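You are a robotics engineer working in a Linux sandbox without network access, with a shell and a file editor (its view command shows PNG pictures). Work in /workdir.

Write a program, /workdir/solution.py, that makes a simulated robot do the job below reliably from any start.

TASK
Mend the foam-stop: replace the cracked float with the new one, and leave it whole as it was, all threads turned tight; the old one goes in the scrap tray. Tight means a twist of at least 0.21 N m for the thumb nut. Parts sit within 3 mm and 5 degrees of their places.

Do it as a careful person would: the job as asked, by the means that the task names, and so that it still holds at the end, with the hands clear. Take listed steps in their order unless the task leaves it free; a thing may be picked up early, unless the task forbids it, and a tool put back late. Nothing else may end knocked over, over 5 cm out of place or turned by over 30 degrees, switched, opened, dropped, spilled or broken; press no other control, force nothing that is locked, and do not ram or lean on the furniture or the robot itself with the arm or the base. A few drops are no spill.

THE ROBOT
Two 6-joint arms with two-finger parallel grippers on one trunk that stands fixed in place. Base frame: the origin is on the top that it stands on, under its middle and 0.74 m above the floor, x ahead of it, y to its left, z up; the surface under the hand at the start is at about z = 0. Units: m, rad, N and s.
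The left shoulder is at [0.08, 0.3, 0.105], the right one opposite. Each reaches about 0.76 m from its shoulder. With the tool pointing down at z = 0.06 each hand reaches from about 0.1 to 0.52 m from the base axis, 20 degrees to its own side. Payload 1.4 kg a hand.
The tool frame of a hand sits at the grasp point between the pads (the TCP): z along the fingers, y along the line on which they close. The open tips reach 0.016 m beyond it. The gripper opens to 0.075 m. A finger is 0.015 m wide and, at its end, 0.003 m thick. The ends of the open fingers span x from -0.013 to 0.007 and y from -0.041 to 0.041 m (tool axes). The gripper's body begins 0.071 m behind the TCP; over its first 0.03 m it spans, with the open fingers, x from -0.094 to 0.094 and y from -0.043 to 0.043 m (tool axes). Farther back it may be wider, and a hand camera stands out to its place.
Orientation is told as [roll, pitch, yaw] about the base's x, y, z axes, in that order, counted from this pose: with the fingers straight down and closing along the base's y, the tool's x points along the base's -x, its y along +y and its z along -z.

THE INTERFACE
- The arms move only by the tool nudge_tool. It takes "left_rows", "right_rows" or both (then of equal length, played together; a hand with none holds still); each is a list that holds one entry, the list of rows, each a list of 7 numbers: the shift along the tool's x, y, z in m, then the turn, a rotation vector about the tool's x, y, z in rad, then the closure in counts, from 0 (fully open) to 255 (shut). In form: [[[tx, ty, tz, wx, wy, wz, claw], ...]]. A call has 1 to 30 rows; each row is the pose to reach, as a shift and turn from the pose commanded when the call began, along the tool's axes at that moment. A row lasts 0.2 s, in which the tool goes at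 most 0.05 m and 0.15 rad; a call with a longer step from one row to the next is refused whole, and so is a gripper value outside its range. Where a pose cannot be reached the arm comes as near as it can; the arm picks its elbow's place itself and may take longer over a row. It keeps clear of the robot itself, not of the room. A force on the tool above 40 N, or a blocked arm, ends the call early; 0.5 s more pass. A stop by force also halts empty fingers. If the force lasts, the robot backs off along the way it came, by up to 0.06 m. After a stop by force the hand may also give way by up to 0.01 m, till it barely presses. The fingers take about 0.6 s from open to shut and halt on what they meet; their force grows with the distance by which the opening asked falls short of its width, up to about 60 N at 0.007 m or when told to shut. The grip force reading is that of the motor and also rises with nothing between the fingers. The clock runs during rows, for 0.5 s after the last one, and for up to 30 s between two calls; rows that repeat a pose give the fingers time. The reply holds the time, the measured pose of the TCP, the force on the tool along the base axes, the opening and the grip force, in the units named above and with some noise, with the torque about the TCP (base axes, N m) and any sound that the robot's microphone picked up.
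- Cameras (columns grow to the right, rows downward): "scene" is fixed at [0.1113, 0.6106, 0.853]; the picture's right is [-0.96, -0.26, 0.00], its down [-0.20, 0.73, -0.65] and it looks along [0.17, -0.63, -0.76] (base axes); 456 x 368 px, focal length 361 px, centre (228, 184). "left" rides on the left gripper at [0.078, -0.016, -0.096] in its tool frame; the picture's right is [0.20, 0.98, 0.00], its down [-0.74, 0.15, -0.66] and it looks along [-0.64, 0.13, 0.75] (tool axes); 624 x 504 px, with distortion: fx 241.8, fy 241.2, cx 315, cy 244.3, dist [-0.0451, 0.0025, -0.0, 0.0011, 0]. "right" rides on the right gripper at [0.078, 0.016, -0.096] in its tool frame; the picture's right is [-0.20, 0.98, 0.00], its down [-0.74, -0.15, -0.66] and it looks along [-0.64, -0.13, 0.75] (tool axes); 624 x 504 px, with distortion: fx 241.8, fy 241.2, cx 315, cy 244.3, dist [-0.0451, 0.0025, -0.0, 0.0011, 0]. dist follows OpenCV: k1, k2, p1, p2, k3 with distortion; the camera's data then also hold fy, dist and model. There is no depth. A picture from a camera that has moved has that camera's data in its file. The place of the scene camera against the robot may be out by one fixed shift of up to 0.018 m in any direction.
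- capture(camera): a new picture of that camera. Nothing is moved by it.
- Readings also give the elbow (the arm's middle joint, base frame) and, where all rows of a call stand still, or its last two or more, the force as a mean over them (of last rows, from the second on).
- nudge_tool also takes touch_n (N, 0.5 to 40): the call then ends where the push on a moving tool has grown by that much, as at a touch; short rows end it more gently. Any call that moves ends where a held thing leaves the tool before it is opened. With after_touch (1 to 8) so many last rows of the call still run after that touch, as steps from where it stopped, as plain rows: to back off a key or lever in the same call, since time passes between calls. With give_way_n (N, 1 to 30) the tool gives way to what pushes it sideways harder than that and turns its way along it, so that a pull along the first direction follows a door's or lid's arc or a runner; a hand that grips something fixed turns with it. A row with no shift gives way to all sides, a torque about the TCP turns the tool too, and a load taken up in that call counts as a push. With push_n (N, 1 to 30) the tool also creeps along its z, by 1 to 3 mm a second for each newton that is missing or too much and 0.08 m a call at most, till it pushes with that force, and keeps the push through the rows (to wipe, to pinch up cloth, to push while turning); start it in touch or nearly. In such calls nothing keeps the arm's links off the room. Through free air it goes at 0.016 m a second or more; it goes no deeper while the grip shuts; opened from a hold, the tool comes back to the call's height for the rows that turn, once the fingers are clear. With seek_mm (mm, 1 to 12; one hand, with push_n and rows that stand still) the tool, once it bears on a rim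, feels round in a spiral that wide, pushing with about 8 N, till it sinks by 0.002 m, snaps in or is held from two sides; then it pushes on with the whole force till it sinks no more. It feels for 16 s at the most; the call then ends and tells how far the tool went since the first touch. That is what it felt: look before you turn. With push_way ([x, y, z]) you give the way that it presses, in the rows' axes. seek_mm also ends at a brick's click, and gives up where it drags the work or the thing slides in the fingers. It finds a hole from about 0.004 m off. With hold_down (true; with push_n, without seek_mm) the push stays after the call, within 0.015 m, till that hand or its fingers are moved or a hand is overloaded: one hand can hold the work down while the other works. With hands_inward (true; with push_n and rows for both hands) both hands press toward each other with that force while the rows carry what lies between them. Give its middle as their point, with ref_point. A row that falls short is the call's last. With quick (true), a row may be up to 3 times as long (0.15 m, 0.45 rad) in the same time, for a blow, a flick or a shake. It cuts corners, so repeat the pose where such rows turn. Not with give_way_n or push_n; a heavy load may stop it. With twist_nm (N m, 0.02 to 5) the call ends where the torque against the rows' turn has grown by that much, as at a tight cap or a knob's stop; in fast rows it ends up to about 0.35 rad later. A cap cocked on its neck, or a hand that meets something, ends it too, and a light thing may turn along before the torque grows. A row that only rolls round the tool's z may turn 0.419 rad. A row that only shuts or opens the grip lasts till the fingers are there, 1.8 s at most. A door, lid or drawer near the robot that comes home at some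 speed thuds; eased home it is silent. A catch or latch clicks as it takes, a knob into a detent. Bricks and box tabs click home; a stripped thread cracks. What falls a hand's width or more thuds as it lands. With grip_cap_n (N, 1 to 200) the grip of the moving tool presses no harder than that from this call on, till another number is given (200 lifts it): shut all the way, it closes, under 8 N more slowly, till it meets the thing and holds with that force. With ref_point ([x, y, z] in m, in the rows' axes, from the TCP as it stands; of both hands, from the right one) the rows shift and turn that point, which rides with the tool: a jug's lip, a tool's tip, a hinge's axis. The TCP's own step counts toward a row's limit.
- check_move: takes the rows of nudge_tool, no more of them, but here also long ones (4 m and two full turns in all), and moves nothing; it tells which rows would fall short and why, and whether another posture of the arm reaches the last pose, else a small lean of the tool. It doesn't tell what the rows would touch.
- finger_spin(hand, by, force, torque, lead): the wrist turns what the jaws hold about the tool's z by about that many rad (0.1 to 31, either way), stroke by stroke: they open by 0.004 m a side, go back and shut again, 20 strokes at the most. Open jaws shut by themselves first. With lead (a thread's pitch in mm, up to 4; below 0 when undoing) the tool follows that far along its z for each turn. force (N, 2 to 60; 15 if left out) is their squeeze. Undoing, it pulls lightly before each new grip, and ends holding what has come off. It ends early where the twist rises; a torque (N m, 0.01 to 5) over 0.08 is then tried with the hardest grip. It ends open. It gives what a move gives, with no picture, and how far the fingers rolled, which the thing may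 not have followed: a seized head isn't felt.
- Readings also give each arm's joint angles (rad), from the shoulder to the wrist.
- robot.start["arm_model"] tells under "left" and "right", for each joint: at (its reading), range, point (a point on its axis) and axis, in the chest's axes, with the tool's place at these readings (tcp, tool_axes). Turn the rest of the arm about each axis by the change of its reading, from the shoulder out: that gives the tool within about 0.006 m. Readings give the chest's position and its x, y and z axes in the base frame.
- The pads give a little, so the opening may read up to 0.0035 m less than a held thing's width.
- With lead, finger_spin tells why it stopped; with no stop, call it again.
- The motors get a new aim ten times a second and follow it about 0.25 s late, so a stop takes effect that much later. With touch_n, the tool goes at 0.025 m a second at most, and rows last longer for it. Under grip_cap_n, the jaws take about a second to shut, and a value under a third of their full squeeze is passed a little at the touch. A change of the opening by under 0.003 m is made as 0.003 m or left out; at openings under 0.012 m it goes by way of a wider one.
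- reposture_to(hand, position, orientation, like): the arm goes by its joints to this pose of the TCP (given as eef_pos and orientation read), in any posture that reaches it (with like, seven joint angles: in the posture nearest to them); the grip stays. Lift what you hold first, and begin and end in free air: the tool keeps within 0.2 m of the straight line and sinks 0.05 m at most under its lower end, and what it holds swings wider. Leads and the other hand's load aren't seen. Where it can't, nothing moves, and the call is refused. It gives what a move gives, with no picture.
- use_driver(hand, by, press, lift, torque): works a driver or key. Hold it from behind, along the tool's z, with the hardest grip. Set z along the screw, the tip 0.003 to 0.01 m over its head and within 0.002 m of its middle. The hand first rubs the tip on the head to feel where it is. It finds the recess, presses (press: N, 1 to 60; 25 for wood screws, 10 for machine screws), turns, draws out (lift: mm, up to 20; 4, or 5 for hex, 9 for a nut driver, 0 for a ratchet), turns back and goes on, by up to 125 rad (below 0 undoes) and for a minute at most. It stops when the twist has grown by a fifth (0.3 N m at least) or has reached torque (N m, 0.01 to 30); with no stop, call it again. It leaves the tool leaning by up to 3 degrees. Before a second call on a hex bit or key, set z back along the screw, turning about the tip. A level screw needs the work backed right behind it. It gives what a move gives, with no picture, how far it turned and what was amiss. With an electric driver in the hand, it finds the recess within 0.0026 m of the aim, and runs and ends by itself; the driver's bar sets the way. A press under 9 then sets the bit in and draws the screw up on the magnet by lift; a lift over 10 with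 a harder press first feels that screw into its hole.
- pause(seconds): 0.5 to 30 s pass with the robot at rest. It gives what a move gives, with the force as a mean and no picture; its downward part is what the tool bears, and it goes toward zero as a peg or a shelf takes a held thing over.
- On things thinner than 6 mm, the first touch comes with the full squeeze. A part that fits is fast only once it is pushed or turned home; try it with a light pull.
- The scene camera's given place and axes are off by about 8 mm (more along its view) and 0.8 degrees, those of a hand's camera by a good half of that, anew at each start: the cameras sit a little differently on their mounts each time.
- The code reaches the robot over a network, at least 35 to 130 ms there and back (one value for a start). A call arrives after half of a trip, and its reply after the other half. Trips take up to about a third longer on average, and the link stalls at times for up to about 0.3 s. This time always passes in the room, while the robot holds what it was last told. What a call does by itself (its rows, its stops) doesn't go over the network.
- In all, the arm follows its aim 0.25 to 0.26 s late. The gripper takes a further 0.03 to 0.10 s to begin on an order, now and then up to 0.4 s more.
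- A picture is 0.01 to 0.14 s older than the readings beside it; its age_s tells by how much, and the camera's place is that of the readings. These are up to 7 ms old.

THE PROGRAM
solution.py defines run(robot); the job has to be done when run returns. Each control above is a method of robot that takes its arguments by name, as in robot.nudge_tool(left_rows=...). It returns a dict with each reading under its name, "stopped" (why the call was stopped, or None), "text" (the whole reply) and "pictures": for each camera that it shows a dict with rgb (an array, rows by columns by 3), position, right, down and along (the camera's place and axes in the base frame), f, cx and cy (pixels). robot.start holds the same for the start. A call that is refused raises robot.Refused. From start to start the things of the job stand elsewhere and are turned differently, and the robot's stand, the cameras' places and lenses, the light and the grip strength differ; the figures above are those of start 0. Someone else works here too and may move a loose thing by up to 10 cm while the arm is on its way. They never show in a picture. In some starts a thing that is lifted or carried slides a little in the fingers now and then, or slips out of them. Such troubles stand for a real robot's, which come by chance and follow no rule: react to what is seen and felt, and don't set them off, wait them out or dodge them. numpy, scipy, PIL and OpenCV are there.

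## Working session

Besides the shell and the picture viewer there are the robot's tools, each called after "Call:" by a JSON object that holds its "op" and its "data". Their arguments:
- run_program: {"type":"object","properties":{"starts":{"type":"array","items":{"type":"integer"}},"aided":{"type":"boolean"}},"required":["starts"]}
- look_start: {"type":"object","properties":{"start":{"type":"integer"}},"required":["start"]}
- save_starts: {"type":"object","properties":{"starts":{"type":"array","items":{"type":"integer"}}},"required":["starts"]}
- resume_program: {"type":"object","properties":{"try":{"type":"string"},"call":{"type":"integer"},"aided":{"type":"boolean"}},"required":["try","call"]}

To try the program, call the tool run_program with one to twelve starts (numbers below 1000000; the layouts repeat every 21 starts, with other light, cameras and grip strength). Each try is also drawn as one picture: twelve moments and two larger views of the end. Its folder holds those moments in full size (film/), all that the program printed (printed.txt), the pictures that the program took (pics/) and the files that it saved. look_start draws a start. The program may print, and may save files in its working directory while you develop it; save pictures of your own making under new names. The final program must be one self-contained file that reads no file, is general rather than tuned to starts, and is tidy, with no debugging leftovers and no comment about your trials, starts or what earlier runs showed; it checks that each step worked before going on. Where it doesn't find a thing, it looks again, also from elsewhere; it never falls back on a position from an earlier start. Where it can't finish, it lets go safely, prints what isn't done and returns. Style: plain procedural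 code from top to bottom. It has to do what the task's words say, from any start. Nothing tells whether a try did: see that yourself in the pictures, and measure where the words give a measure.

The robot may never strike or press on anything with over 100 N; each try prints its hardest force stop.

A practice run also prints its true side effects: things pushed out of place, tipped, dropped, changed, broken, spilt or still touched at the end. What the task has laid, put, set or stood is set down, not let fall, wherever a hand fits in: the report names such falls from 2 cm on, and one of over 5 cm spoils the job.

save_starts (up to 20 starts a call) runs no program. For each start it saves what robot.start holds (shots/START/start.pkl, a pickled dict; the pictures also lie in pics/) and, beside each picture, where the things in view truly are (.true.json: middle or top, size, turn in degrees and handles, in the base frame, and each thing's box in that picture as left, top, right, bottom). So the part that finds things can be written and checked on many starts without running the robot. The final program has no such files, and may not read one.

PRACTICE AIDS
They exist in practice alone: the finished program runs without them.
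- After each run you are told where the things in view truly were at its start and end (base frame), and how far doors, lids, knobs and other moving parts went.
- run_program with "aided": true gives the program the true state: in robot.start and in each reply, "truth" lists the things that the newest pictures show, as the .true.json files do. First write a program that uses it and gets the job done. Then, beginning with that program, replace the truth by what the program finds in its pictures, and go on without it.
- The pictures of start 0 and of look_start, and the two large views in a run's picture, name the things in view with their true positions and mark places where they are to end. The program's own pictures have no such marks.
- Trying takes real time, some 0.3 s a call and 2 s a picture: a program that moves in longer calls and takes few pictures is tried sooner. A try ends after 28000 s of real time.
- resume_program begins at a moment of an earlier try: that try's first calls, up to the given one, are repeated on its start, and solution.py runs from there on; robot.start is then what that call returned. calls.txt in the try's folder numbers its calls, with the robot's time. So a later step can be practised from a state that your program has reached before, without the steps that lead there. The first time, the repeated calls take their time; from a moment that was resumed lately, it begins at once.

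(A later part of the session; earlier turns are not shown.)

View /tmp/m.png

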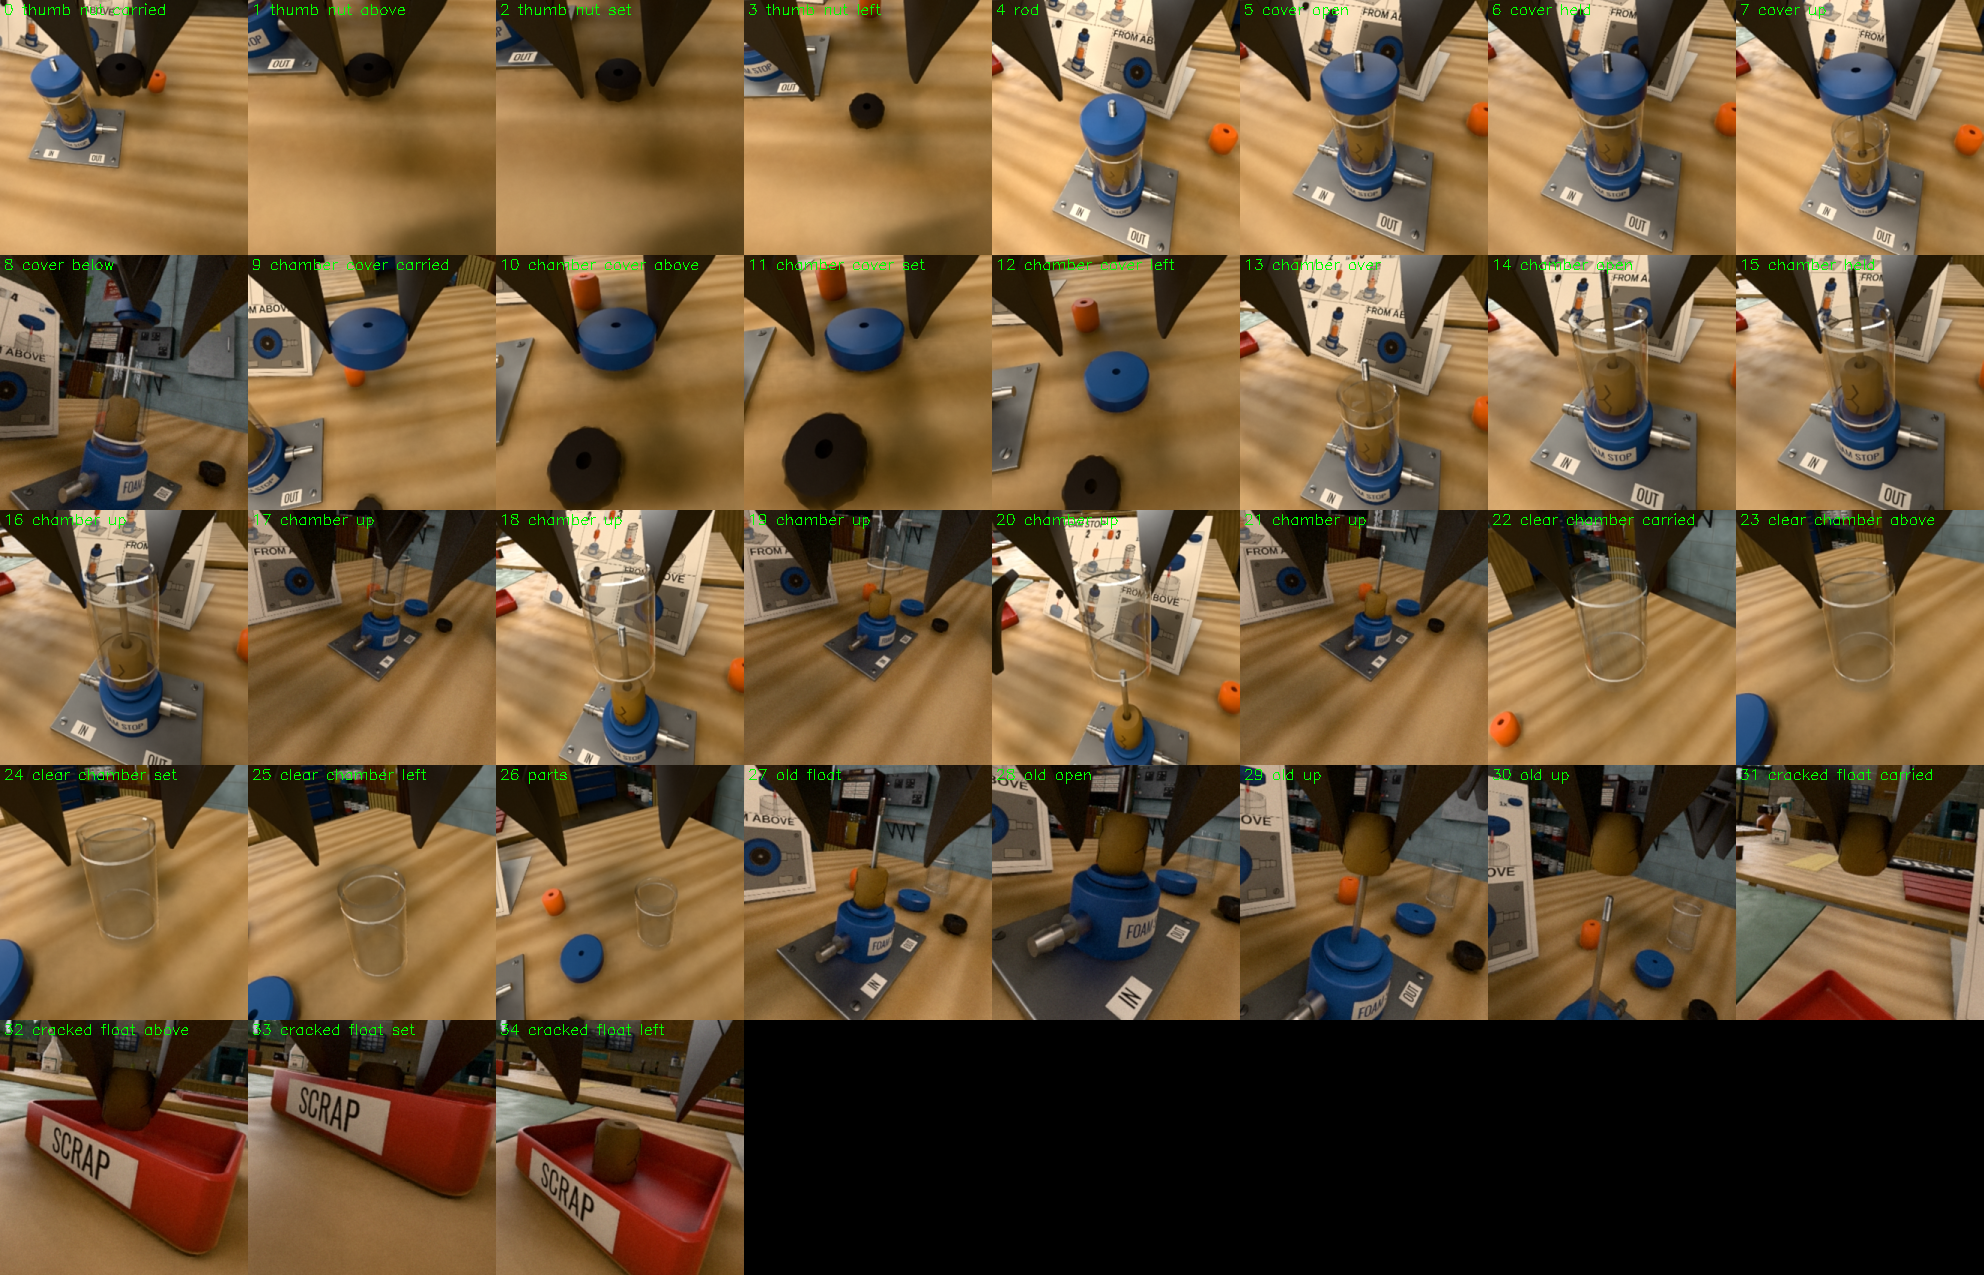

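```bash
cd /workdir; ls; ls dev runs; cat dev/build.py; cat dev/p1_geom.py
```

```text
dev
pics
runs
shots
solution.py
start0
dev:
build.py
crop.py
dbg.py
e1.py
e2.py
fitm.py
g1.py
g2.py
g3.py
g4.py
g5.py
g6.py
g7.py
kin.py
mont.py
off.pkl
p1_geom.py
p2_vis.py
p3_arm.py
sfm.py
vm.py

runs:
002_start0
003_start0
003_start1
003_start10
004_start0
005_start0
006_start0
007_start0
import sys
out=open('/workdir/dev/p1_geom.py').read().replace('import numpy as np\n','from types import SimpleNamespace\n\nimport numpy as np\n',1)
for f in ['p2_vis.py','p3_arm.py']+sys.argv[1:]:
    s=open('/workdir/dev/'+f).read(); out+=s.split('# ---- cut\n')[-1]
out+='\n\n'+open('/workdir/dev/dbg.py').read()
open('/workdir/solution.py','w').write(out); compile(out,'solution.py','exec')
import numpy as np
import cv2
from scipy.optimize import least_squares

JOINTS = [0, 1, 3, 4, 5, 6]
DOWN = np.diag([-1.0, 1.0, -1.0])
UP = np.array([0.0, 0.0, 1.0])
DEG = np.pi / 180


def rot(w):
    return cv2.Rodrigues(np.asarray(w, float).reshape(3, 1))[0]


def rotvec(R):
    v = np.array([R[2, 1] - R[1, 2], R[0, 2] - R[2, 0], R[1, 0] - R[0, 1]]) / 2
    s, c = np.linalg.norm(v), (np.trace(R) - 1) / 2
    if s < 1e-6:
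        return v if c > 0 else cv2.Rodrigues(np.ascontiguousarray(R))[0].ravel()
    return v / s * np.arctan2(s, c)


def frame(p=(0, 0, 0), R=None):
    T = np.eye(4)
    T[:3, 3] = p
    if R is not None:
        T[:3, :3] = R
    return T


def inv(T):
    return frame(-T[:3, :3].T @ T[:3, 3], T[:3, :3].T)


def step(d):
    return frame(d[:3], rot(d[3:]))


def gap(A, B):
    """Shift and turn from pose A to pose B, along A's axes."""
    D = inv(A) @ B
    return np.r_[D[:3, 3], rotvec(D[:3, :3])]


def place(T, X):
    return np.asarray(X) @ T[:3, :3].T + T[:3, 3]


def unit(v):
    return v / np.linalg.norm(v)


def aim(p, heading, tilt, roll=0.0):
    """Tool pose at p with the fingers leaning from straight down by tilt toward heading."""
    return frame(p, rot([0, 0, heading]) @ rot([0, -tilt, 0]) @ DOWN @ rot([0, 0, roll]))


def chain(model, chest, q):
    """Tool pose, joint points and joint axes for six joint angles."""
    T, points, axes = frame(chest), [], []
    for j, angle in zip(JOINTS, q):
        a, p = unit(np.array(model["axis"][j])), np.array(model["point"][j])
        points.append(place(T, p))
        axes.append(T[:3, :3] @ a)
        R = rot(a * (angle - model["at"][j]))
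        T = T @ frame(p - R @ p, R)
    u, _, vt = np.linalg.svd(np.array(model["tool_axes"]).T)
    return T @ frame(model["tcp"], u @ vt), np.array(points), np.array(axes)


def read_pose(reply, hand):
    roll, pitch, yaw = reply[hand + "_orientation"]
    return frame(reply[hand + "_eef_pos"], rot([0, 0, yaw]) @ rot([0, pitch, 0]) @ rot([roll, 0, 0]) @ DOWN)


def camera_pose(pic):
    u, _, vt = np.linalg.svd(np.array([pic["right"], pic["down"], pic["along"]]).T)
    return frame(pic["position"], u @ vt)


def to_pixels(pic, P):
    """Pixels of points given in the camera's frame."""
    z = np.maximum(P[..., 2], 1e-3)
    x, y = P[..., 0] / z, P[..., 1] / z
    k1, k2, p1, p2, k3 = pic.get("dist", np.zeros(5))
    r2 = np.minimum(x * x + y * y, 4.0)
    k = 1 + r2 * (k1 + r2 * (k2 + r2 * k3))
    u = x * k + 2 * p1 * x * y + p2 * (r2 + 2 * x * x)
    v = y * k + p1 * (r2 + 2 * y * y) + 2 * p2 * x * y
    return np.stack([pic["f"] * u + pic["cx"], pic.get("fy", pic["f"]) * v + pic["cy"]], -1)


def to_rays(pic, uv):
    K = np.array([[pic["f"], 0, pic["cx"]], [0, pic.get("fy", pic["f"]), pic["cy"]], [0, 0, 1.0]])
    xy = cv2.undistortPoints(np.array(uv, float).reshape(-1, 1, 2), K, np.array(pic.get("dist", np.zeros(5)), float))
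    return np.c_[xy[:, 0], np.ones(len(xy))]


def lathe(*profile, n=48):
    """Corner points of a solid of revolution; the profile is (radius, height) in mm."""
    a = np.arange(n) * 2 * np.pi / n
    return np.concatenate([np.c_[r * np.cos(a), r * np.sin(a), np.full(n, z)] for r, z in profile]) / 1000


def box(x, y, z):
    return np.array([[a, b, c] for a in x for b in y for c in z]) / 1000
```

```bash
cd /workdir; cat dev/p2_vis.py
```

```text
from p1_geom import *
# ---- cut


def make_view(pic):
    """A picture with its colour maps; each map is high on one kind of surface."""
    rgb = pic["rgb"].astype(np.float32)
    soft = cv2.GaussianBlur(rgb, (0, 0), 0.8)
    r, g, b = soft[..., 0], soft[..., 1], soft[..., 2]
    cool = (b - r) / (b + r + 12)
    red = (r - g) / (r + g + 12)
    light = np.log(soft.max(2) + 12)
    maps = {
        "blue": np.clip((cool - 0.02) / 0.3, 0, 1),
        "steel": np.clip((cool + 0.5) / 0.4, 0, 1) * np.clip((0.3 - cool) / 0.1, 0, 1),
        "orange": np.clip((red - 0.22) / 0.16, 0, 1),
        "dark": np.clip((5.0 - light) / 1.0, 0, 1),
    }
    return {"pic": pic, "rgb": cv2.GaussianBlur(rgb, (0, 0), 0.6), "maps": maps}


def sample(image, uv):
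    uv = uv.astype(np.float32)
    return cv2.remap(image, uv[..., 0], uv[..., 1], cv2.INTER_LINEAR, borderMode=cv2.BORDER_REPLICATE)


def outline(pic, T, X, spacing=2.5):
    """Points of a convex solid along its outline in the picture, their pixels and outward normals."""
    P = place(T, X)
    if P[:, 2].min() < 0.01:
        return np.zeros((0, 3)), np.zeros((0, 2)), np.zeros((0, 2))
    xy = P[:, :2] / P[:, 2:] * pic["f"]
    a = cv2.convexHull(xy.astype(np.float32), returnPoints=False).ravel()
    b = np.roll(a, -1)
    length = np.linalg.norm(xy[b] - xy[a], axis=1) + 1e-9
    ends = np.cumsum(length)
    s = np.arange(0.5, ends[-1], max(spacing, ends[-1] / 400))
    k = np.searchsorted(ends, s)
    share = 1 - (ends[k] - s) / length[k]
    za, zb = P[a[k], 2], P[b[k], 2]
    share = share * za / (share * za + (1 - share) * zb)
    along = X[b[k]] - X[a[k]]
    points = X[a[k]] + along * share[:, None]
    uv = to_pixels(pic, place(T, points))
    t = to_pixels(pic, place(T, points + along * 0.01)) - uv
    normals = np.c_[t[:, 1], -t[:, 0]] / (np.linalg.norm(t, axis=1)[:, None] + 1e-12)
    return points, uv, normals


def paint(pic, T, X, mask, grow=0):
    """Marks the pixels that a convex solid covers."""
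    P = place(T, X)
    P[:, 2] = np.maximum(P[:, 2], 0.011)
    uv = outline(pic, np.eye(4), P, 4)[1]
    if len(uv) > 2:
        poly = np.round(np.clip(uv, -3000, 3000) * 8).astype(np.int32)
        cv2.fillPoly(mask, [poly], 1, shift=3)
        if grow:
            cv2.polylines(mask, [poly], True, 1, 2 * grow + 1, shift=3)
    return mask


def visible_edges(view, T, shapes):
    """Outline points of the shapes; each shape is hidden by the later ones and by the view's cover."""
    pic = view["pic"]
    h, w = pic["rgb"].shape[:2]
    hidden = view.get("hidden", np.zeros((h, w), np.uint8)).copy()
    found = []
    for X, colour in shapes[::-1]:
        if colour:
            points, uv, normals = outline(pic, T, X)
            ok = (uv[:, 0] > 4) & (uv[:, 0] < w - 5) & (uv[:, 1] > 4) & (uv[:, 1] < h - 5)
            ok[ok] = hidden[np.round(uv[ok, 1]).astype(int), np.round(uv[ok, 0]).astype(int)] == 0
            if ok.any():
                found.append((colour, points[ok], uv[ok], normals[ok]))
        paint(pic, T, X, hidden, 2)
    return found


def best_shift(view, T, shapes, reach):
    """The shift in pixels at which the outlines lie best on edges of their colours."""
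    grid = np.arange(-reach, reach + 1, 2.0)
    shifts = np.stack(np.meshgrid(grid, grid), -1).reshape(-1, 1, 2)
    score = np.zeros(len(shifts))
    for colour, _, uv, n in visible_edges(view, T, shapes):
        m = view["maps"][colour]
        score += (sample(m, shifts + uv - 3 * n) - sample(m, shifts + uv + 3 * n)).mean(1) * np.sqrt(len(uv))
    return shifts[np.argmax(score), 0]


def find_edges(view, colour, uv, normals, reach):
    """For each point, the distance along its normal to the edge of that colour, and how clear it is."""
    s = np.arange(-reach - 3, reach + 3.01, 0.5)
    line = uv[:, None] + s[None, :, None] * normals[:, None]
    rgb, m = sample(view["rgb"], line), sample(view["maps"][colour], line)
    slope = np.linalg.norm(rgb[:, 2:] - rgb[:, :-2], axis=2)
    before, here, after = slope[:, 4:-6], slope[:, 5:-5], slope[:, 6:-4]
    drop = np.clip(m[:, 2:-10] - m[:, 10:-2], 0, 1)
    s = s[6:-6]
    score = ((here >= before) & (here > after)) * drop * here / (here + 6) * np.exp(-0.7 * (s / reach) ** 2)
    i, k = np.arange(len(uv)), np.argmax(score, 1)
    a, b, c = before[i, k], here[i, k], after[i, k]
    return s[k] + 0.25 * np.clip((a - c) / (a - 2 * b + c - 1e-6), -1, 1), np.clip(score[i, k] / 0.3 - 0.2, 0, 1)


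def fit_pose(view, shapes, guess, spread, search=0, start=None):
    """Fits the outlines of shapes to the picture. Poses are in the camera's frame, and spread is the
    doubt about the guess along its own axes (six deviations or a covariance)."""
    pic = view["pic"]
    spread = np.asarray(spread, float)
    prior = np.diag(spread ** -2.0) if spread.ndim == 1 else np.linalg.inv(spread)
    T = guess.copy() if start is None else start.copy()
    shift = best_shift(view, T, shapes, search) if search else None
    result = {"T": T, "info": np.zeros((6, 6)), "pull": np.zeros(6), "share": 0.0, "count": 0}
    for reach in ([0] if search else []) + [7, 5, 4, 3, 2.5, 2.5]:
        edges = visible_edges(view, T, shapes)
        if sum(len(e[1]) for e in edges) < 12:
            return result
        X, uv, n = (np.concatenate([e[k] for e in edges]) for k in (1, 2, 3))
        if reach:
            offset, clear = np.concatenate([find_edges(view, e[0], e[2], e[3], reach) for e in edges], 1)
        else:
            offset, clear = n @ shift, np.full(len(n), 0.2)
        J = np.stack([((to_pixels(pic, place(T @ step(d), X)) - uv) * n).sum(1) for d in np.eye(6) * 1e-5], 1) / 1e-5
        d, home = np.zeros(6), gap(T, guess)
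        for _ in range(5):
            miss = offset - J @ d
            w = clear / (1 + (miss / (0.15 * reach ** 1.5 if reach else 20)) ** 2) ** 1.5 / 1.0 ** 2
            info = J.T @ (J * w[:, None])
            d = np.linalg.solve(info + prior, J.T @ (w * offset) + prior @ home)
        T = T @ step(d)
    miss = offset - J @ d
    good = (np.abs(miss) < 1.0) & (clear > 0.2)
    result.update(T=T, info=info, pull=J.T @ (w * miss), share=good.mean(), count=int(good.sum()))
    result["dbg"] = (uv + n * offset[:, None], good, miss, X)
    return result
```

```bash
cd /workdir; cat dev/p3_arm.py; cat dev/dbg.py
```

```text
from p2_vis import *
# ---- cut

# Shapes of the foam-stop, with the origin on its axis at the table top.
PLATE = box([-50, 50], [-70, 70], [3.2, 3.3])
BARBS = box([-6, 6], [-62, 62], [16, 30])
BODY = lathe((31, 3.3), (31, 40.5), (29, 42))
TUBE = lathe((26.5, 42), (26.5, 132))
LID = lathe((28, 132), (28, 146), (25.8, 148))
KNOB = lathe((16, 156), (16, 168))
WHOLE = [(PLATE, "steel"), (BARBS, None), (BODY, "blue"), (TUBE, None), (LID, "blue"), (KNOB, None)]
BARE = [(PLATE, "steel"), (BARBS, None), (BODY, "blue")]

# What is unknown of an arm: joint zeros, camera shift and turn, sag of three joints, place of its foot.
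ARM_DOUBT = np.r_[np.array([0.7, 0.8, 0.8, 2, 2, 2]) * DEG, [0.0035] * 3, [0.4 * DEG] * 3,
                  np.array([0.06, 0.1, 0.2]) * DEG, [0.0015] * 3]
USUAL_SAG = np.array([0.05, 0.08, 0.15]) * DEG
PLAY = np.array([0.13, 0.04, 0.04, 0.04, 0.04, 0.04]) * DEG
SLOT = {"right": slice(3, 21), "left": slice(21, 39)}


class GiveUp(Exception):
    pass


def new_job(robot):
    return SimpleNamespace(robot=robot, reply=robot.start, model=robot.start["arm_model"],
                           chest=np.array(robot.start["chest position"]), claw={"left": 0, "right": 0},
                           fix=np.zeros(39), doubt=np.r_[0.03, 0.03, 0.1, ARM_DOUBT, ARM_DOUBT], sightings=[],
                           cov=np.diag(np.r_[0.03, 0.03, 0.1, ARM_DOUBT, ARM_DOUBT] ** 2), unit=np.eye(4))


def joints(job, hand):
    return np.array(job.reply[hand + "_joint angles"])[JOINTS]


def posture(job, hand, q):
    """Joint points, joint axes and the rough load on each joint."""
    T, points, axes = chain(job.model[hand], job.chest, q)
    weights = [(1, (points[1] + points[2]) / 2, 14), (2, (points[2] + points[3]) / 2, 10), (3, points[4], 4),
               (4, points[5], 3), (5, 0.7 * points[5] + 0.3 * T[:3, 3], 7)]
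    load = [sum(np.cross(c - points[j], -w * UP) @ axes[j] for k, c, w in weights if k >= j) for j in (1, 2, 3)]
    return points, axes, np.array(load)


def bend(stance, turns):
    T = np.eye(4)
    for p, a, turn in zip(stance[0], stance[1], turns):
        R = rot(a * turn)
        T = T @ frame(p - R @ p, R)
    return T


def correction(stance, fix):
    """Takes a pose as read to the true one."""
    turns = fix[:6].copy()
    turns[1:4] += (USUAL_SAG + fix[12:15]) * stance[2]
    return frame(fix[15:18]) @ bend(stance, turns)


def tool(job, hand):
    return correction(posture(job, hand, joints(job, hand)), job.fix[SLOT[hand]]) @ read_pose(job.reply, hand)


def mount(shot, fix):
    return frame(fix[6:9]) @ shot["mount"] @ frame(R=rot(fix[9:12]))


def unit_pose(job, fix=None):
    fix = job.fix if fix is None else fix
    return frame([fix[0], fix[1], 0]) @ job.unit @ frame(R=rot([0, 0, fix[2]]))


def camera(job, shot, fix=None):
    own = (job.fix if fix is None else fix)[SLOT[shot["hand"]]]
    return correction(shot["stance"], own) @ shot["read"] @ mount(shot, own)


def predict(job, shot, what, fix):
    """Where the foam-stop or the hand's own tool should lie in the camera's frame."""
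    if what == "tool":
        return inv(mount(shot, fix[SLOT[shot["hand"]]]))
    return inv(camera(job, shot, fix)) @ unit_pose(job, fix)


def slope(job, shot, what):
    T, J = predict(job, shot, what, job.fix), np.zeros((6, len(job.fix)))
    own = np.arange(len(job.fix))[SLOT[shot["hand"]]]
    for k in own[6:12] if what == "tool" else np.r_[0, 1, 2, own]:
        fix = job.fix.copy()
        fix[k] += 1e-5
        J[:, k] = gap(T, predict(job, shot, what, fix)) / 1e-5
    return T, J


def play_cov(job, shot, what):
    """Scatter from picture to picture that no calibration removes."""
    cov = np.diag([1.5e-4] * 3 + [0.001] * 3) ** 2
    if what == "tool":
        return cov
    U = unit_pose(job)
    J = np.array([gap(U, bend(shot["stance"], d) @ U) for d in np.eye(6) * 1e-4]).T / 1e-4
    return cov + J @ np.diag(PLAY ** 2) @ J.T


def calibrate(job):
    """Fits both arms' errors and the foam-stop's place to all sightings so far."""
    for _ in range(2):
        H = np.diag(job.doubt ** -2.0)
        b = -job.fix / job.doubt ** 2
        for shot, what, seen, weight in job.sightings:
            T, J = slope(job, shot, what)
            miss = gap(T, seen)
            weight = weight / (1 + miss @ weight @ miss / 40) if shot.get("known") else weight
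            H += J.T @ weight @ J
            b += J.T @ weight @ miss
        job.fix = job.fix + np.linalg.solve(H, b)
    for sighting in job.sightings:
        sighting[0]["known"] = True
    job.cov = np.linalg.inv(H)


def finger_shapes(opening):
    o = opening * 500
    tips = [np.r_[box([-8.5, 5.4], [s * (o + 0.7), s * (o + 2.9)], [15.9]),
                  box([-13.5, 6.5], [s * (o - 0.6), s * (o + 7.7)], [-8])] for s in (1, -1)]
    roots = [np.r_[box([-13.5, 6.5], [s * (o - 0.6), s * (o + 7.7)], [-8]),
                   box([-24, 18], [s * (o - 1), s * (o + 32)], [-70])] for s in (1, -1)]
    return tips, roots + [box([-30, 25], [-60, 60], [-110, -70])]


def look(job, hand):
    pic = job.robot.capture(camera=hand)["pictures"][hand]
    read = read_pose(job.reply, hand)
    view = make_view(pic)
    view["shot"] = {"hand": hand, "read": read, "mount": inv(read) @ camera_pose(pic),
                    "stance": posture(job, hand, joints(job, hand))}
    view["opening"] = job.reply[hand + "_opening"]
    return refresh(job, view)


def refresh(job, view):
    """Puts the present calibration into a view: the camera's true pose and the pixels that the hand hides."""
    view["camera"] = camera(job, view["shot"])
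    view["tool"] = predict(job, view["shot"], "tool", job.fix)
    view["hidden"] = np.zeros(view["rgb"].shape[:2], np.uint8)
    for X in sum(finger_shapes(view["opening"]), []):
        paint(view["pic"], view["tool"], X, view["hidden"], 2)
    return view


def sight(job, view, what, shapes, least=80):
    """Fits the foam-stop or the fingertips in a view and, where the fit is good, calibrates with it."""
    shot = view["shot"]
    T, J = slope(job, shot, what)
    noise = play_cov(job, shot, what)
    cov = J @ job.cov @ J.T + noise
    wide = np.sqrt(np.trace(cov[:3, :3])) > 0.003
    fit = fit_pose(view, shapes, T, 2 * cov, search=(12 if what == "tool" else 30) if wide else 0)
    dbg(view, fit, what)
    if fit["count"] < least or fit["share"] < 0.55:
        return None
    own = np.linalg.inv(fit["info"] + np.eye(6) * 100)
    job.sightings.append((shot, what, fit["T"] @ step(own @ fit["pull"]), np.linalg.inv(3 * own + noise)))
    calibrate(job)
    refresh(job, view)
    return fit


def sight_fingers(job, view):
    tips, roots = finger_shapes(view["opening"])
    hidden = np.zeros_like(view["hidden"])
    for X in tips:
        paint(view["pic"], view["tool"], np.r_[X[4:], X[4:] + [0, 0, 0.002], X[4:] * [1, 1, 5]], hidden, 3)
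    fit = sight(job, dict(view, hidden=hidden), "tool", [(X, "dark") for X in tips], least=30)
    refresh(job, view)
    return fit


def solve_joints(job, hand, T, q=None):
    """Joint angles that come nearest to a pose as read, and how far they stay from it."""
    model = job.model[hand]
    low, high = np.array(model["range"])[JOINTS].T
    q = joints(job, hand) if q is None else q
    for _ in range(30):
        now, points, axes = chain(model, job.chest, q)
        miss = np.r_[T[:3, 3] - now[:3, 3], 0.2 * rotvec(T[:3, :3] @ now[:3, :3].T)]
        if np.linalg.norm(miss) < 2e-5:
            break
        J = np.r_[np.cross(axes, now[:3, 3] - points).T, 0.2 * axes.T]
        d = J.T @ np.linalg.solve(J @ J.T + 1e-5 * np.eye(6), miss)
        q = np.clip(q + d * min(1, 0.4 / np.abs(d).max()), low + 0.004, high - 0.004)
    return q, np.linalg.norm(miss)


def as_read(job, hand, T, q=None):
    """The reading at which the tool truly has pose T, its joint angles and its shortfall."""
    read = T
    for _ in range(3):
        q, short = solve_joints(job, hand, read, q)
        read = inv(correction(posture(job, hand, q), job.fix[SLOT[hand]])) @ T
    return read, q, short


def reachable(job, hand, T):
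    return as_read(job, hand, T)[2] < 3e-4


def send(job, hand, rows, **options):
    job.reply = job.robot.nudge_tool(**{hand + "_rows": [rows]}, **options)
    job.claw[hand] = rows[-1][6]
    return job.reply["stopped"]


def move(job, hand, goal, pace=0.025, claw=None, **options):
    """Goes in a straight line to a true pose; pace is the length of a row. Returns why it stopped, or None."""
    claw = job.claw[hand] if claw is None else claw
    while True:
        here, read, q = tool(job, hand), read_pose(job.reply, hand), joints(job, hand)
        d = gap(here, goal)
        n = int(max(1, np.ceil(np.linalg.norm(d[:3]) / pace), np.ceil(np.linalg.norm(d[3:]) / 0.09)))
        rows = []
        for k in range(1, min(n, 28) + 1):
            T, q, _ = as_read(job, hand, here @ step(d * k / n), q)
            rows.append([*map(float, gap(read, T)), claw])
        stopped = send(job, hand, rows, **options)
        if stopped or n <= 28:
            return stopped


def settle(job, hand, goal, within=0.0007, tries=4, **options):
    """Goes to a pose and trims what the joints' friction leaves over."""
    for _ in range(tries):
        stopped = move(job, hand, goal, **options)
        d = gap(tool(job, hand), goal)
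        if stopped or (np.linalg.norm(d[:3]) < within and np.linalg.norm(d[3:]) < within * 12):
            return stopped
    return None


def set_claw(job, hand, claw, **options):
    send(job, hand, [[0, 0, 0, 0, 0, 0, claw]] * 2, **options)
    return job.reply[hand + "_opening"]


def claw_for(opening):
    return int(np.clip(round(255 * (1 - opening / 0.075)), 0, 255))


def heading_to(job, hand, p):
    foot = np.array(job.model[hand]["point"][0]) + job.chest
    return np.arctan2(p[1] - foot[1], p[0] - foot[0])


def facing(job, hand, p, tilt, back=0.0, side=0.0, turn=0.0, roll=0.0):
    """Tool pose near p that leans away from the arm's foot; back and side are as seen from there."""
    h = heading_to(job, hand, p)
    return aim(np.asarray(p) + rot([0, 0, h]) @ [-back, side, 0], h + turn, tilt, roll)
import pickle
np.set_printoptions(precision=2, suppress=True, linewidth=200)
DBG = {"n": 0}


def log(*a):
    with open("log.txt", "a") as f:
        print(*a, file=f)


def dbg(view, fits, name):
    DBG["n"] += 1
    fits = fits if isinstance(fits, list) else [fits]
    im = cv2.resize(view["pic"]["rgb"], None, fx=2, fy=2, interpolation=cv2.INTER_CUBIC)
    for r in fits:
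        if "dbg" in r:
            for u, g in zip(*r["dbg"][:2]):
                cv2.circle(im, tuple(int(round(v)) for v in u * 2 + 0.5), 1, (0, 255, 0) if g else (255, 0, 255), -1)
    cv2.imwrite("d%03d_%s.jpg" % (DBG["n"], name.replace(" ", "_")), im[..., ::-1])
    log("  fit", DBG["n"], name, [(round(float(r["share"]), 2), r["count"]) for r in fits])


def truth(job, *names):
    for t in job.reply.get("truth", []):
        if t["name"] in names and "centre" in t:
            log("     TRUE", t["name"], t["centre"], "yaw", t["yaw"], "tilt", t["tilt"])


def state(job, hand, note=""):
    T = tool(job, hand)
    r = job.reply
    log("t=%.0f" % r["t"], note, hand, T[:3, 3] * 1000, "tilt %.1f" % (np.arccos(-T[2, 2]) / DEG), "y_z %.1f" % (T[2, 1] / DEG), "open", r[hand + "_opening"],
        "grip", r[hand + "_grasp_force"], "F", r[hand + "_force"], "M", r[hand + "_moment"], r["stopped"])


def extra(job):
    std = ("t:", "left_", "right_", "chest", "left joints", "right joints")
    log("     TEXT", [l for l in job.reply["text"].split("\n") if not l.startswith(std)])


def keep(job, name):
    pickle.dump({k: v for k, v in vars(job).items() if k not in ("robot", "reply")}, open(name + ".pkl", "wb"))
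    log("KEPT", name, "t", job.reply["t"])


def restore(robot, path):
    job = SimpleNamespace(**pickle.load(open(path, "rb")))
    job.robot = robot
    job.reply = robot.pause(seconds=0.5)
    return job
```

```bash
cd /workdir; cat dev/e1.py dev/e2.py; cat dev/vm.py dev/mont.py dev/crop.py
```

```text
def calib(job,hand,views):
    for z,tilt,back,side,turn,roll in views:
        F=unit_pose(job)[:3,3]
        move(job,hand,facing(job,hand,F+[0,0,z],tilt*DEG,back,side,turn*DEG,roll*DEG))
        v=look(job,hand); sight_fingers(job,v); sight(job,v,'unit',WHOLE)
    y=job.fix[SLOT[hand]]; log(hand,'unit',job.fix[:3]*1000,'dq',y[:6]/DEG,'cam',y[6:9]*1000,y[9:12]/DEG,'flex',y[12:15]/DEG,'foot',y[15:]*1000)

def run(robot):
    job=new_job(robot); T={t['name']:t for t in robot.start['truth']}
    job.unit=frame([*T['thumb nut']['centre'][:2],0]); job.doubt[:3]=[.002,.002,.01]; job.cov=np.diag(job.doubt**2)
    h='right'
    move(job,h,aim([0.25,-0.3,0.21],0,0.35))
    calib(job,h,[(.21,22,.05,0,0,0),(.14,30,.07,0,0,0),(.13,5,.07,0,0,-30),(.2,15,.03,0,0,40),(.195,10,0,0,0,-40),(.195,10,0,0,0,0)])
    F=unit_pose(job)[:3,3]


    def over(z,deep=.005):
        for tilt in np.arange(0,12,.5):
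            G=facing(job,h,F+[0,0,z],tilt*DEG)@frame([0,0,-deep])
            if reachable(job,h,frame([0,0,.001])@G): return G
    def roll(by,rise=0,rate=.41,**o):
        n=int(np.ceil(abs(by)/rate)); rows=[[0,0,-rise*k/n,0,0,by*k/n,job.claw[h]] for k in range(1,n+1)]
        return send(job,h,rows,**o)
    G=over(.162); tot=0
    settle(job,h,G,claw=claw_for(.044))
    for k in range(12):
        roll(1.9-gap(G,tool(job,h))[5]); 
        a=gap(G,tool(job,h))[5]; settle(job,h,G@frame(R=rot([0,0,a])),within=.001,tries=2); state(job,h,'at nut')
        set_claw(job,h,255,grip_cap_n=25); state(job,h,'shut'); a=joints(job,h)[5]
        if k==0:
            for i in range(8): roll(-.03); state(job,h,'loosen %.3f'%(joints(job,h)[5]-a))
        roll(-1.9-gap(G,tool(job,h))[5],.0006); tot+=joints(job,h)[5]-a; state(job,h,'turned %.2f'%(tot/6.283)); truth(job,'thumb nut')
        if abs(tot)>6.4*6.283: break
        set_claw(job,h,claw_for(.044))
    keep(job,'free')
    look(job,h); truth(job,'thumb nut','chamber cover')
    for i in range(6):
        send(job,h,[[0,0,-.003,0,0,0,255]]*2); state(job,h,'lift');  look(job,h); truth(job,'thumb nut')
    T=tool(job,h)
    move(job,h,facing(job,h,T[:3,3]+[0,0,.015],15*DEG)); state(job,h,'lift'); look(job,h); truth(job,'thumb nut','chamber cover')
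    keep(job,'off')

def calib(job,hand,views,shapes):
    for z,tilt,back,side,turn,roll in views:
        F=unit_pose(job)[:3,3]
        move(job,hand,facing(job,hand,F+[0,0,z],tilt*DEG,back,side,turn*DEG,roll*DEG))
        v=look(job,hand); sight_fingers(job,v); sight(job,v,'unit',shapes)
    y=job.fix[SLOT[hand]]; log(hand,'unit',job.fix[:3]*1000,'dq',y[:6]/DEG,'cam',y[6:9]*1000,y[9:12]/DEG,'flex',y[12:15]/DEG,'foot',y[15:]*1000)
VIEWS=[]
def snap(job,h,name):
    v=look(job,h); VIEWS.append((name,{k:v[k] for k in ('pic','camera','tool','opening')},job.reply.get('truth'))); return v
def run(robot):
    job=restore(robot,'/workdir/dev/off.pkl'); h='right'; F=unit_pose(job)[:3,3]; P=np.array
    r=robot.check_move(right_rows=[[[0,0,-.2,0,0,0,0],[.1,0,.1,0,0,0,0]]]); log({k:v for k,v in r.items() if k!='truth'})
    def put(h,xy,z,tilt,name,claw):
        move(job,h,facing(job,h,[*xy,tool(job,h)[2,3]],tilt*DEG)); snap(job,h,name+' carried')
        settle(job,h,facing(job,h,[*xy,z+.015],tilt*DEG),tries=2); state(job,h,'above'); snap(job,h,name+' above')
        move(job,h,facing(job,h,[*xy,z-.012],tilt*DEG),pace=.002,touch_n=4); state(job,h,name+' down, expected %.3f'%z); truth(job,name)
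        set_claw(job,h,claw); state(job,h,'open'); snap(job,h,name+' set')
        move(job,h,frame([0,0,.05])@tool(job,h),claw=0); snap(job,h,name+' left'); truth(job,name)
    put(h,(.22,-.27),.0145,0,'thumb nut',claw_for(.05))
    move(job,h,facing(job,h,[.22,-.27,.19],15*DEG)); move(job,h,facing(job,h,F+[0,0,.19],15*DEG)); sight(job,snap(job,h,'rod'),'unit',WHOLE[:-1])
    settle(job,h,facing(job,h,F+[0,0,.147],15*DEG,back=.002)); snap(job,h,'cover open'); log(set_claw(job,h,255,grip_cap_n=25)); state(job,h,'cover'); snap(job,h,'cover held')
    move(job,h,frame([0,0,.048])@tool(job,h),pace=.005,touch_n=8); state(job,h,'cover up'); snap(job,h,'cover up'); truth(job,'chamber cover','clear chamber')
    L='left'
    move(job,L,aim([.3,.28,.2],0,.4)); move(job,L,facing(job,L,[.28,.08,.2],20*DEG))
    calib(job,L,[(.19,15,.15,0,0,0),(.15,30,.11,0,0,25),(.15,30,.11,0,0,-25),(.1,40,.1,0,0,0)],BARE+[(TUBE,None)])
    move(job,L,facing(job,L,F+[0,0,.14],65*DEG,.08)); snap(job,L,'cover below')
    move(job,L,facing(job,L,F+[0,0,.15],30*DEG,.14))
    put(h,(.29,-.30),.022,15,'chamber cover',0)
    move(job,h,facing(job,h,[.29,-.3,.19],25*DEG)); move(job,h,facing(job,h,F+[0,0,.19],25*DEG)); snap(job,h,'chamber over')
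    settle(job,h,facing(job,h,F+[0,0,.122],25*DEG)); snap(job,h,'chamber open'); log(set_claw(job,h,255,grip_cap_n=25)); state(job,h,'chamber'); snap(job,h,'chamber held'); T=tool(job,h)
    for z in (.03,.08,.13):
        move(job,h,frame([0,0,z])@T,pace=.005,touch_n=8); state(job,h,'chamber up'); snap(job,h,'chamber up'); snap(job,L,'chamber up'); truth(job,'clear chamber')
    put(h,(.28,-.41),.08,25,'clear chamber',0)
    move(job,h,facing(job,h,[.25,-.35,.2],20*DEG)); snap(job,h,'parts')
    move(job,L,facing(job,L,F+[0,0,.12],45*DEG,.06)); sight(job,snap(job,L,'old float'),'unit',BARE)
    settle(job,L,facing(job,L,F+[0,0,.075],45*DEG),claw=claw_for(.06)); snap(job,L,'old open'); log(set_claw(job,L,255,grip_cap_n=20)); state(job,L,'old'); T=tool(job,L)
    for z in (.06,.125):
        move(job,L,frame([0,0,z])@T,pace=.005,touch_n=8); state(job,L,'old up'); snap(job,L,'old up'); truth(job,'cracked float')
    move(job,L,facing(job,L,[.28,.1,.2],45*DEG))
    put(L,(.457,.327),.029,45,'cracked float',claw_for(.05))
    keep(job,'apart'); pickle.dump(VIEWS,open('views.pkl','wb'))
import pickle,sys,cv2,numpy as np
V=pickle.load(open(sys.argv[1],'rb')); idx=[int(a) for a in sys.argv[4:]] or range(len(V)); sc=float(sys.argv[3]); cols=int(sys.argv[2]); ims=[]
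for i in idx:
    im=cv2.resize(V[i][1]['pic']['rgb'][0:340,150:480][::-1,::-1],None,fx=sc,fy=sc,interpolation=cv2.INTER_CUBIC if sc>1 else cv2.INTER_AREA); cv2.putText(im,'%d %s'%(i,V[i][0]),(3,14),0,.5,(0,255,0),1); ims.append(im)
ims+=[ims[0]*0]*(-len(ims)%cols)
cv2.imwrite('/tmp/m.png',np.vstack([np.hstack(ims[i:i+cols]) for i in range(0,len(ims),cols)])[...,::-1])
import sys,glob
from PIL import Image,ImageDraw
# usage: mont.py out cols scale files...
out,cols,sc=sys.argv[1],int(sys.argv[2]),float(sys.argv[3]); fs=sys.argv[4:]
ims=[Image.open(f).convert('RGB') for f in fs]
w=int(max(i.size[0] for i in ims)*sc); h=int(max(i.size[1] for i in ims)*sc)
W=Image.new('RGB',(w*cols,h*((len(ims)+cols-1)//cols)))
for k,(f,im) in enumerate(zip(fs,ims)):
    im=im.resize((int(im.size[0]*sc),int(im.size[1]*sc)),Image.LANCZOS); ImageDraw.Draw(im).text((3,3),f.split('/')[-1],fill=(0,255,0)); W.paste(im,((k%cols)*w,(k//cols)*h))
W.save(out)
import sys
from PIL import Image
# usage: crop.py out scale file:x0,y0,x1,y1 ...   (turned upright)
out,sc=sys.argv[1],float(sys.argv[2]); ims=[]
for a in sys.argv[3:]:
    f,b=a.split(':'); b=[int(v) for v in b.split(',')]
    im=Image.open(f).convert('RGB').crop(b); im=im.resize((int(im.size[0]*sc),int(im.size[1]*sc)),Image.BICUBIC)
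    if 'scene' not in f and 'film' not in f: im=im.rotate(180)
    ims.append(im)
W=Image.new('RGB',(sum(i.size[0] for i in ims),max(i.size[1] for i in ims))); x=0
for i in ims: W.paste(i,(x,0)); x+=i.size[0]
W.save(out)
```

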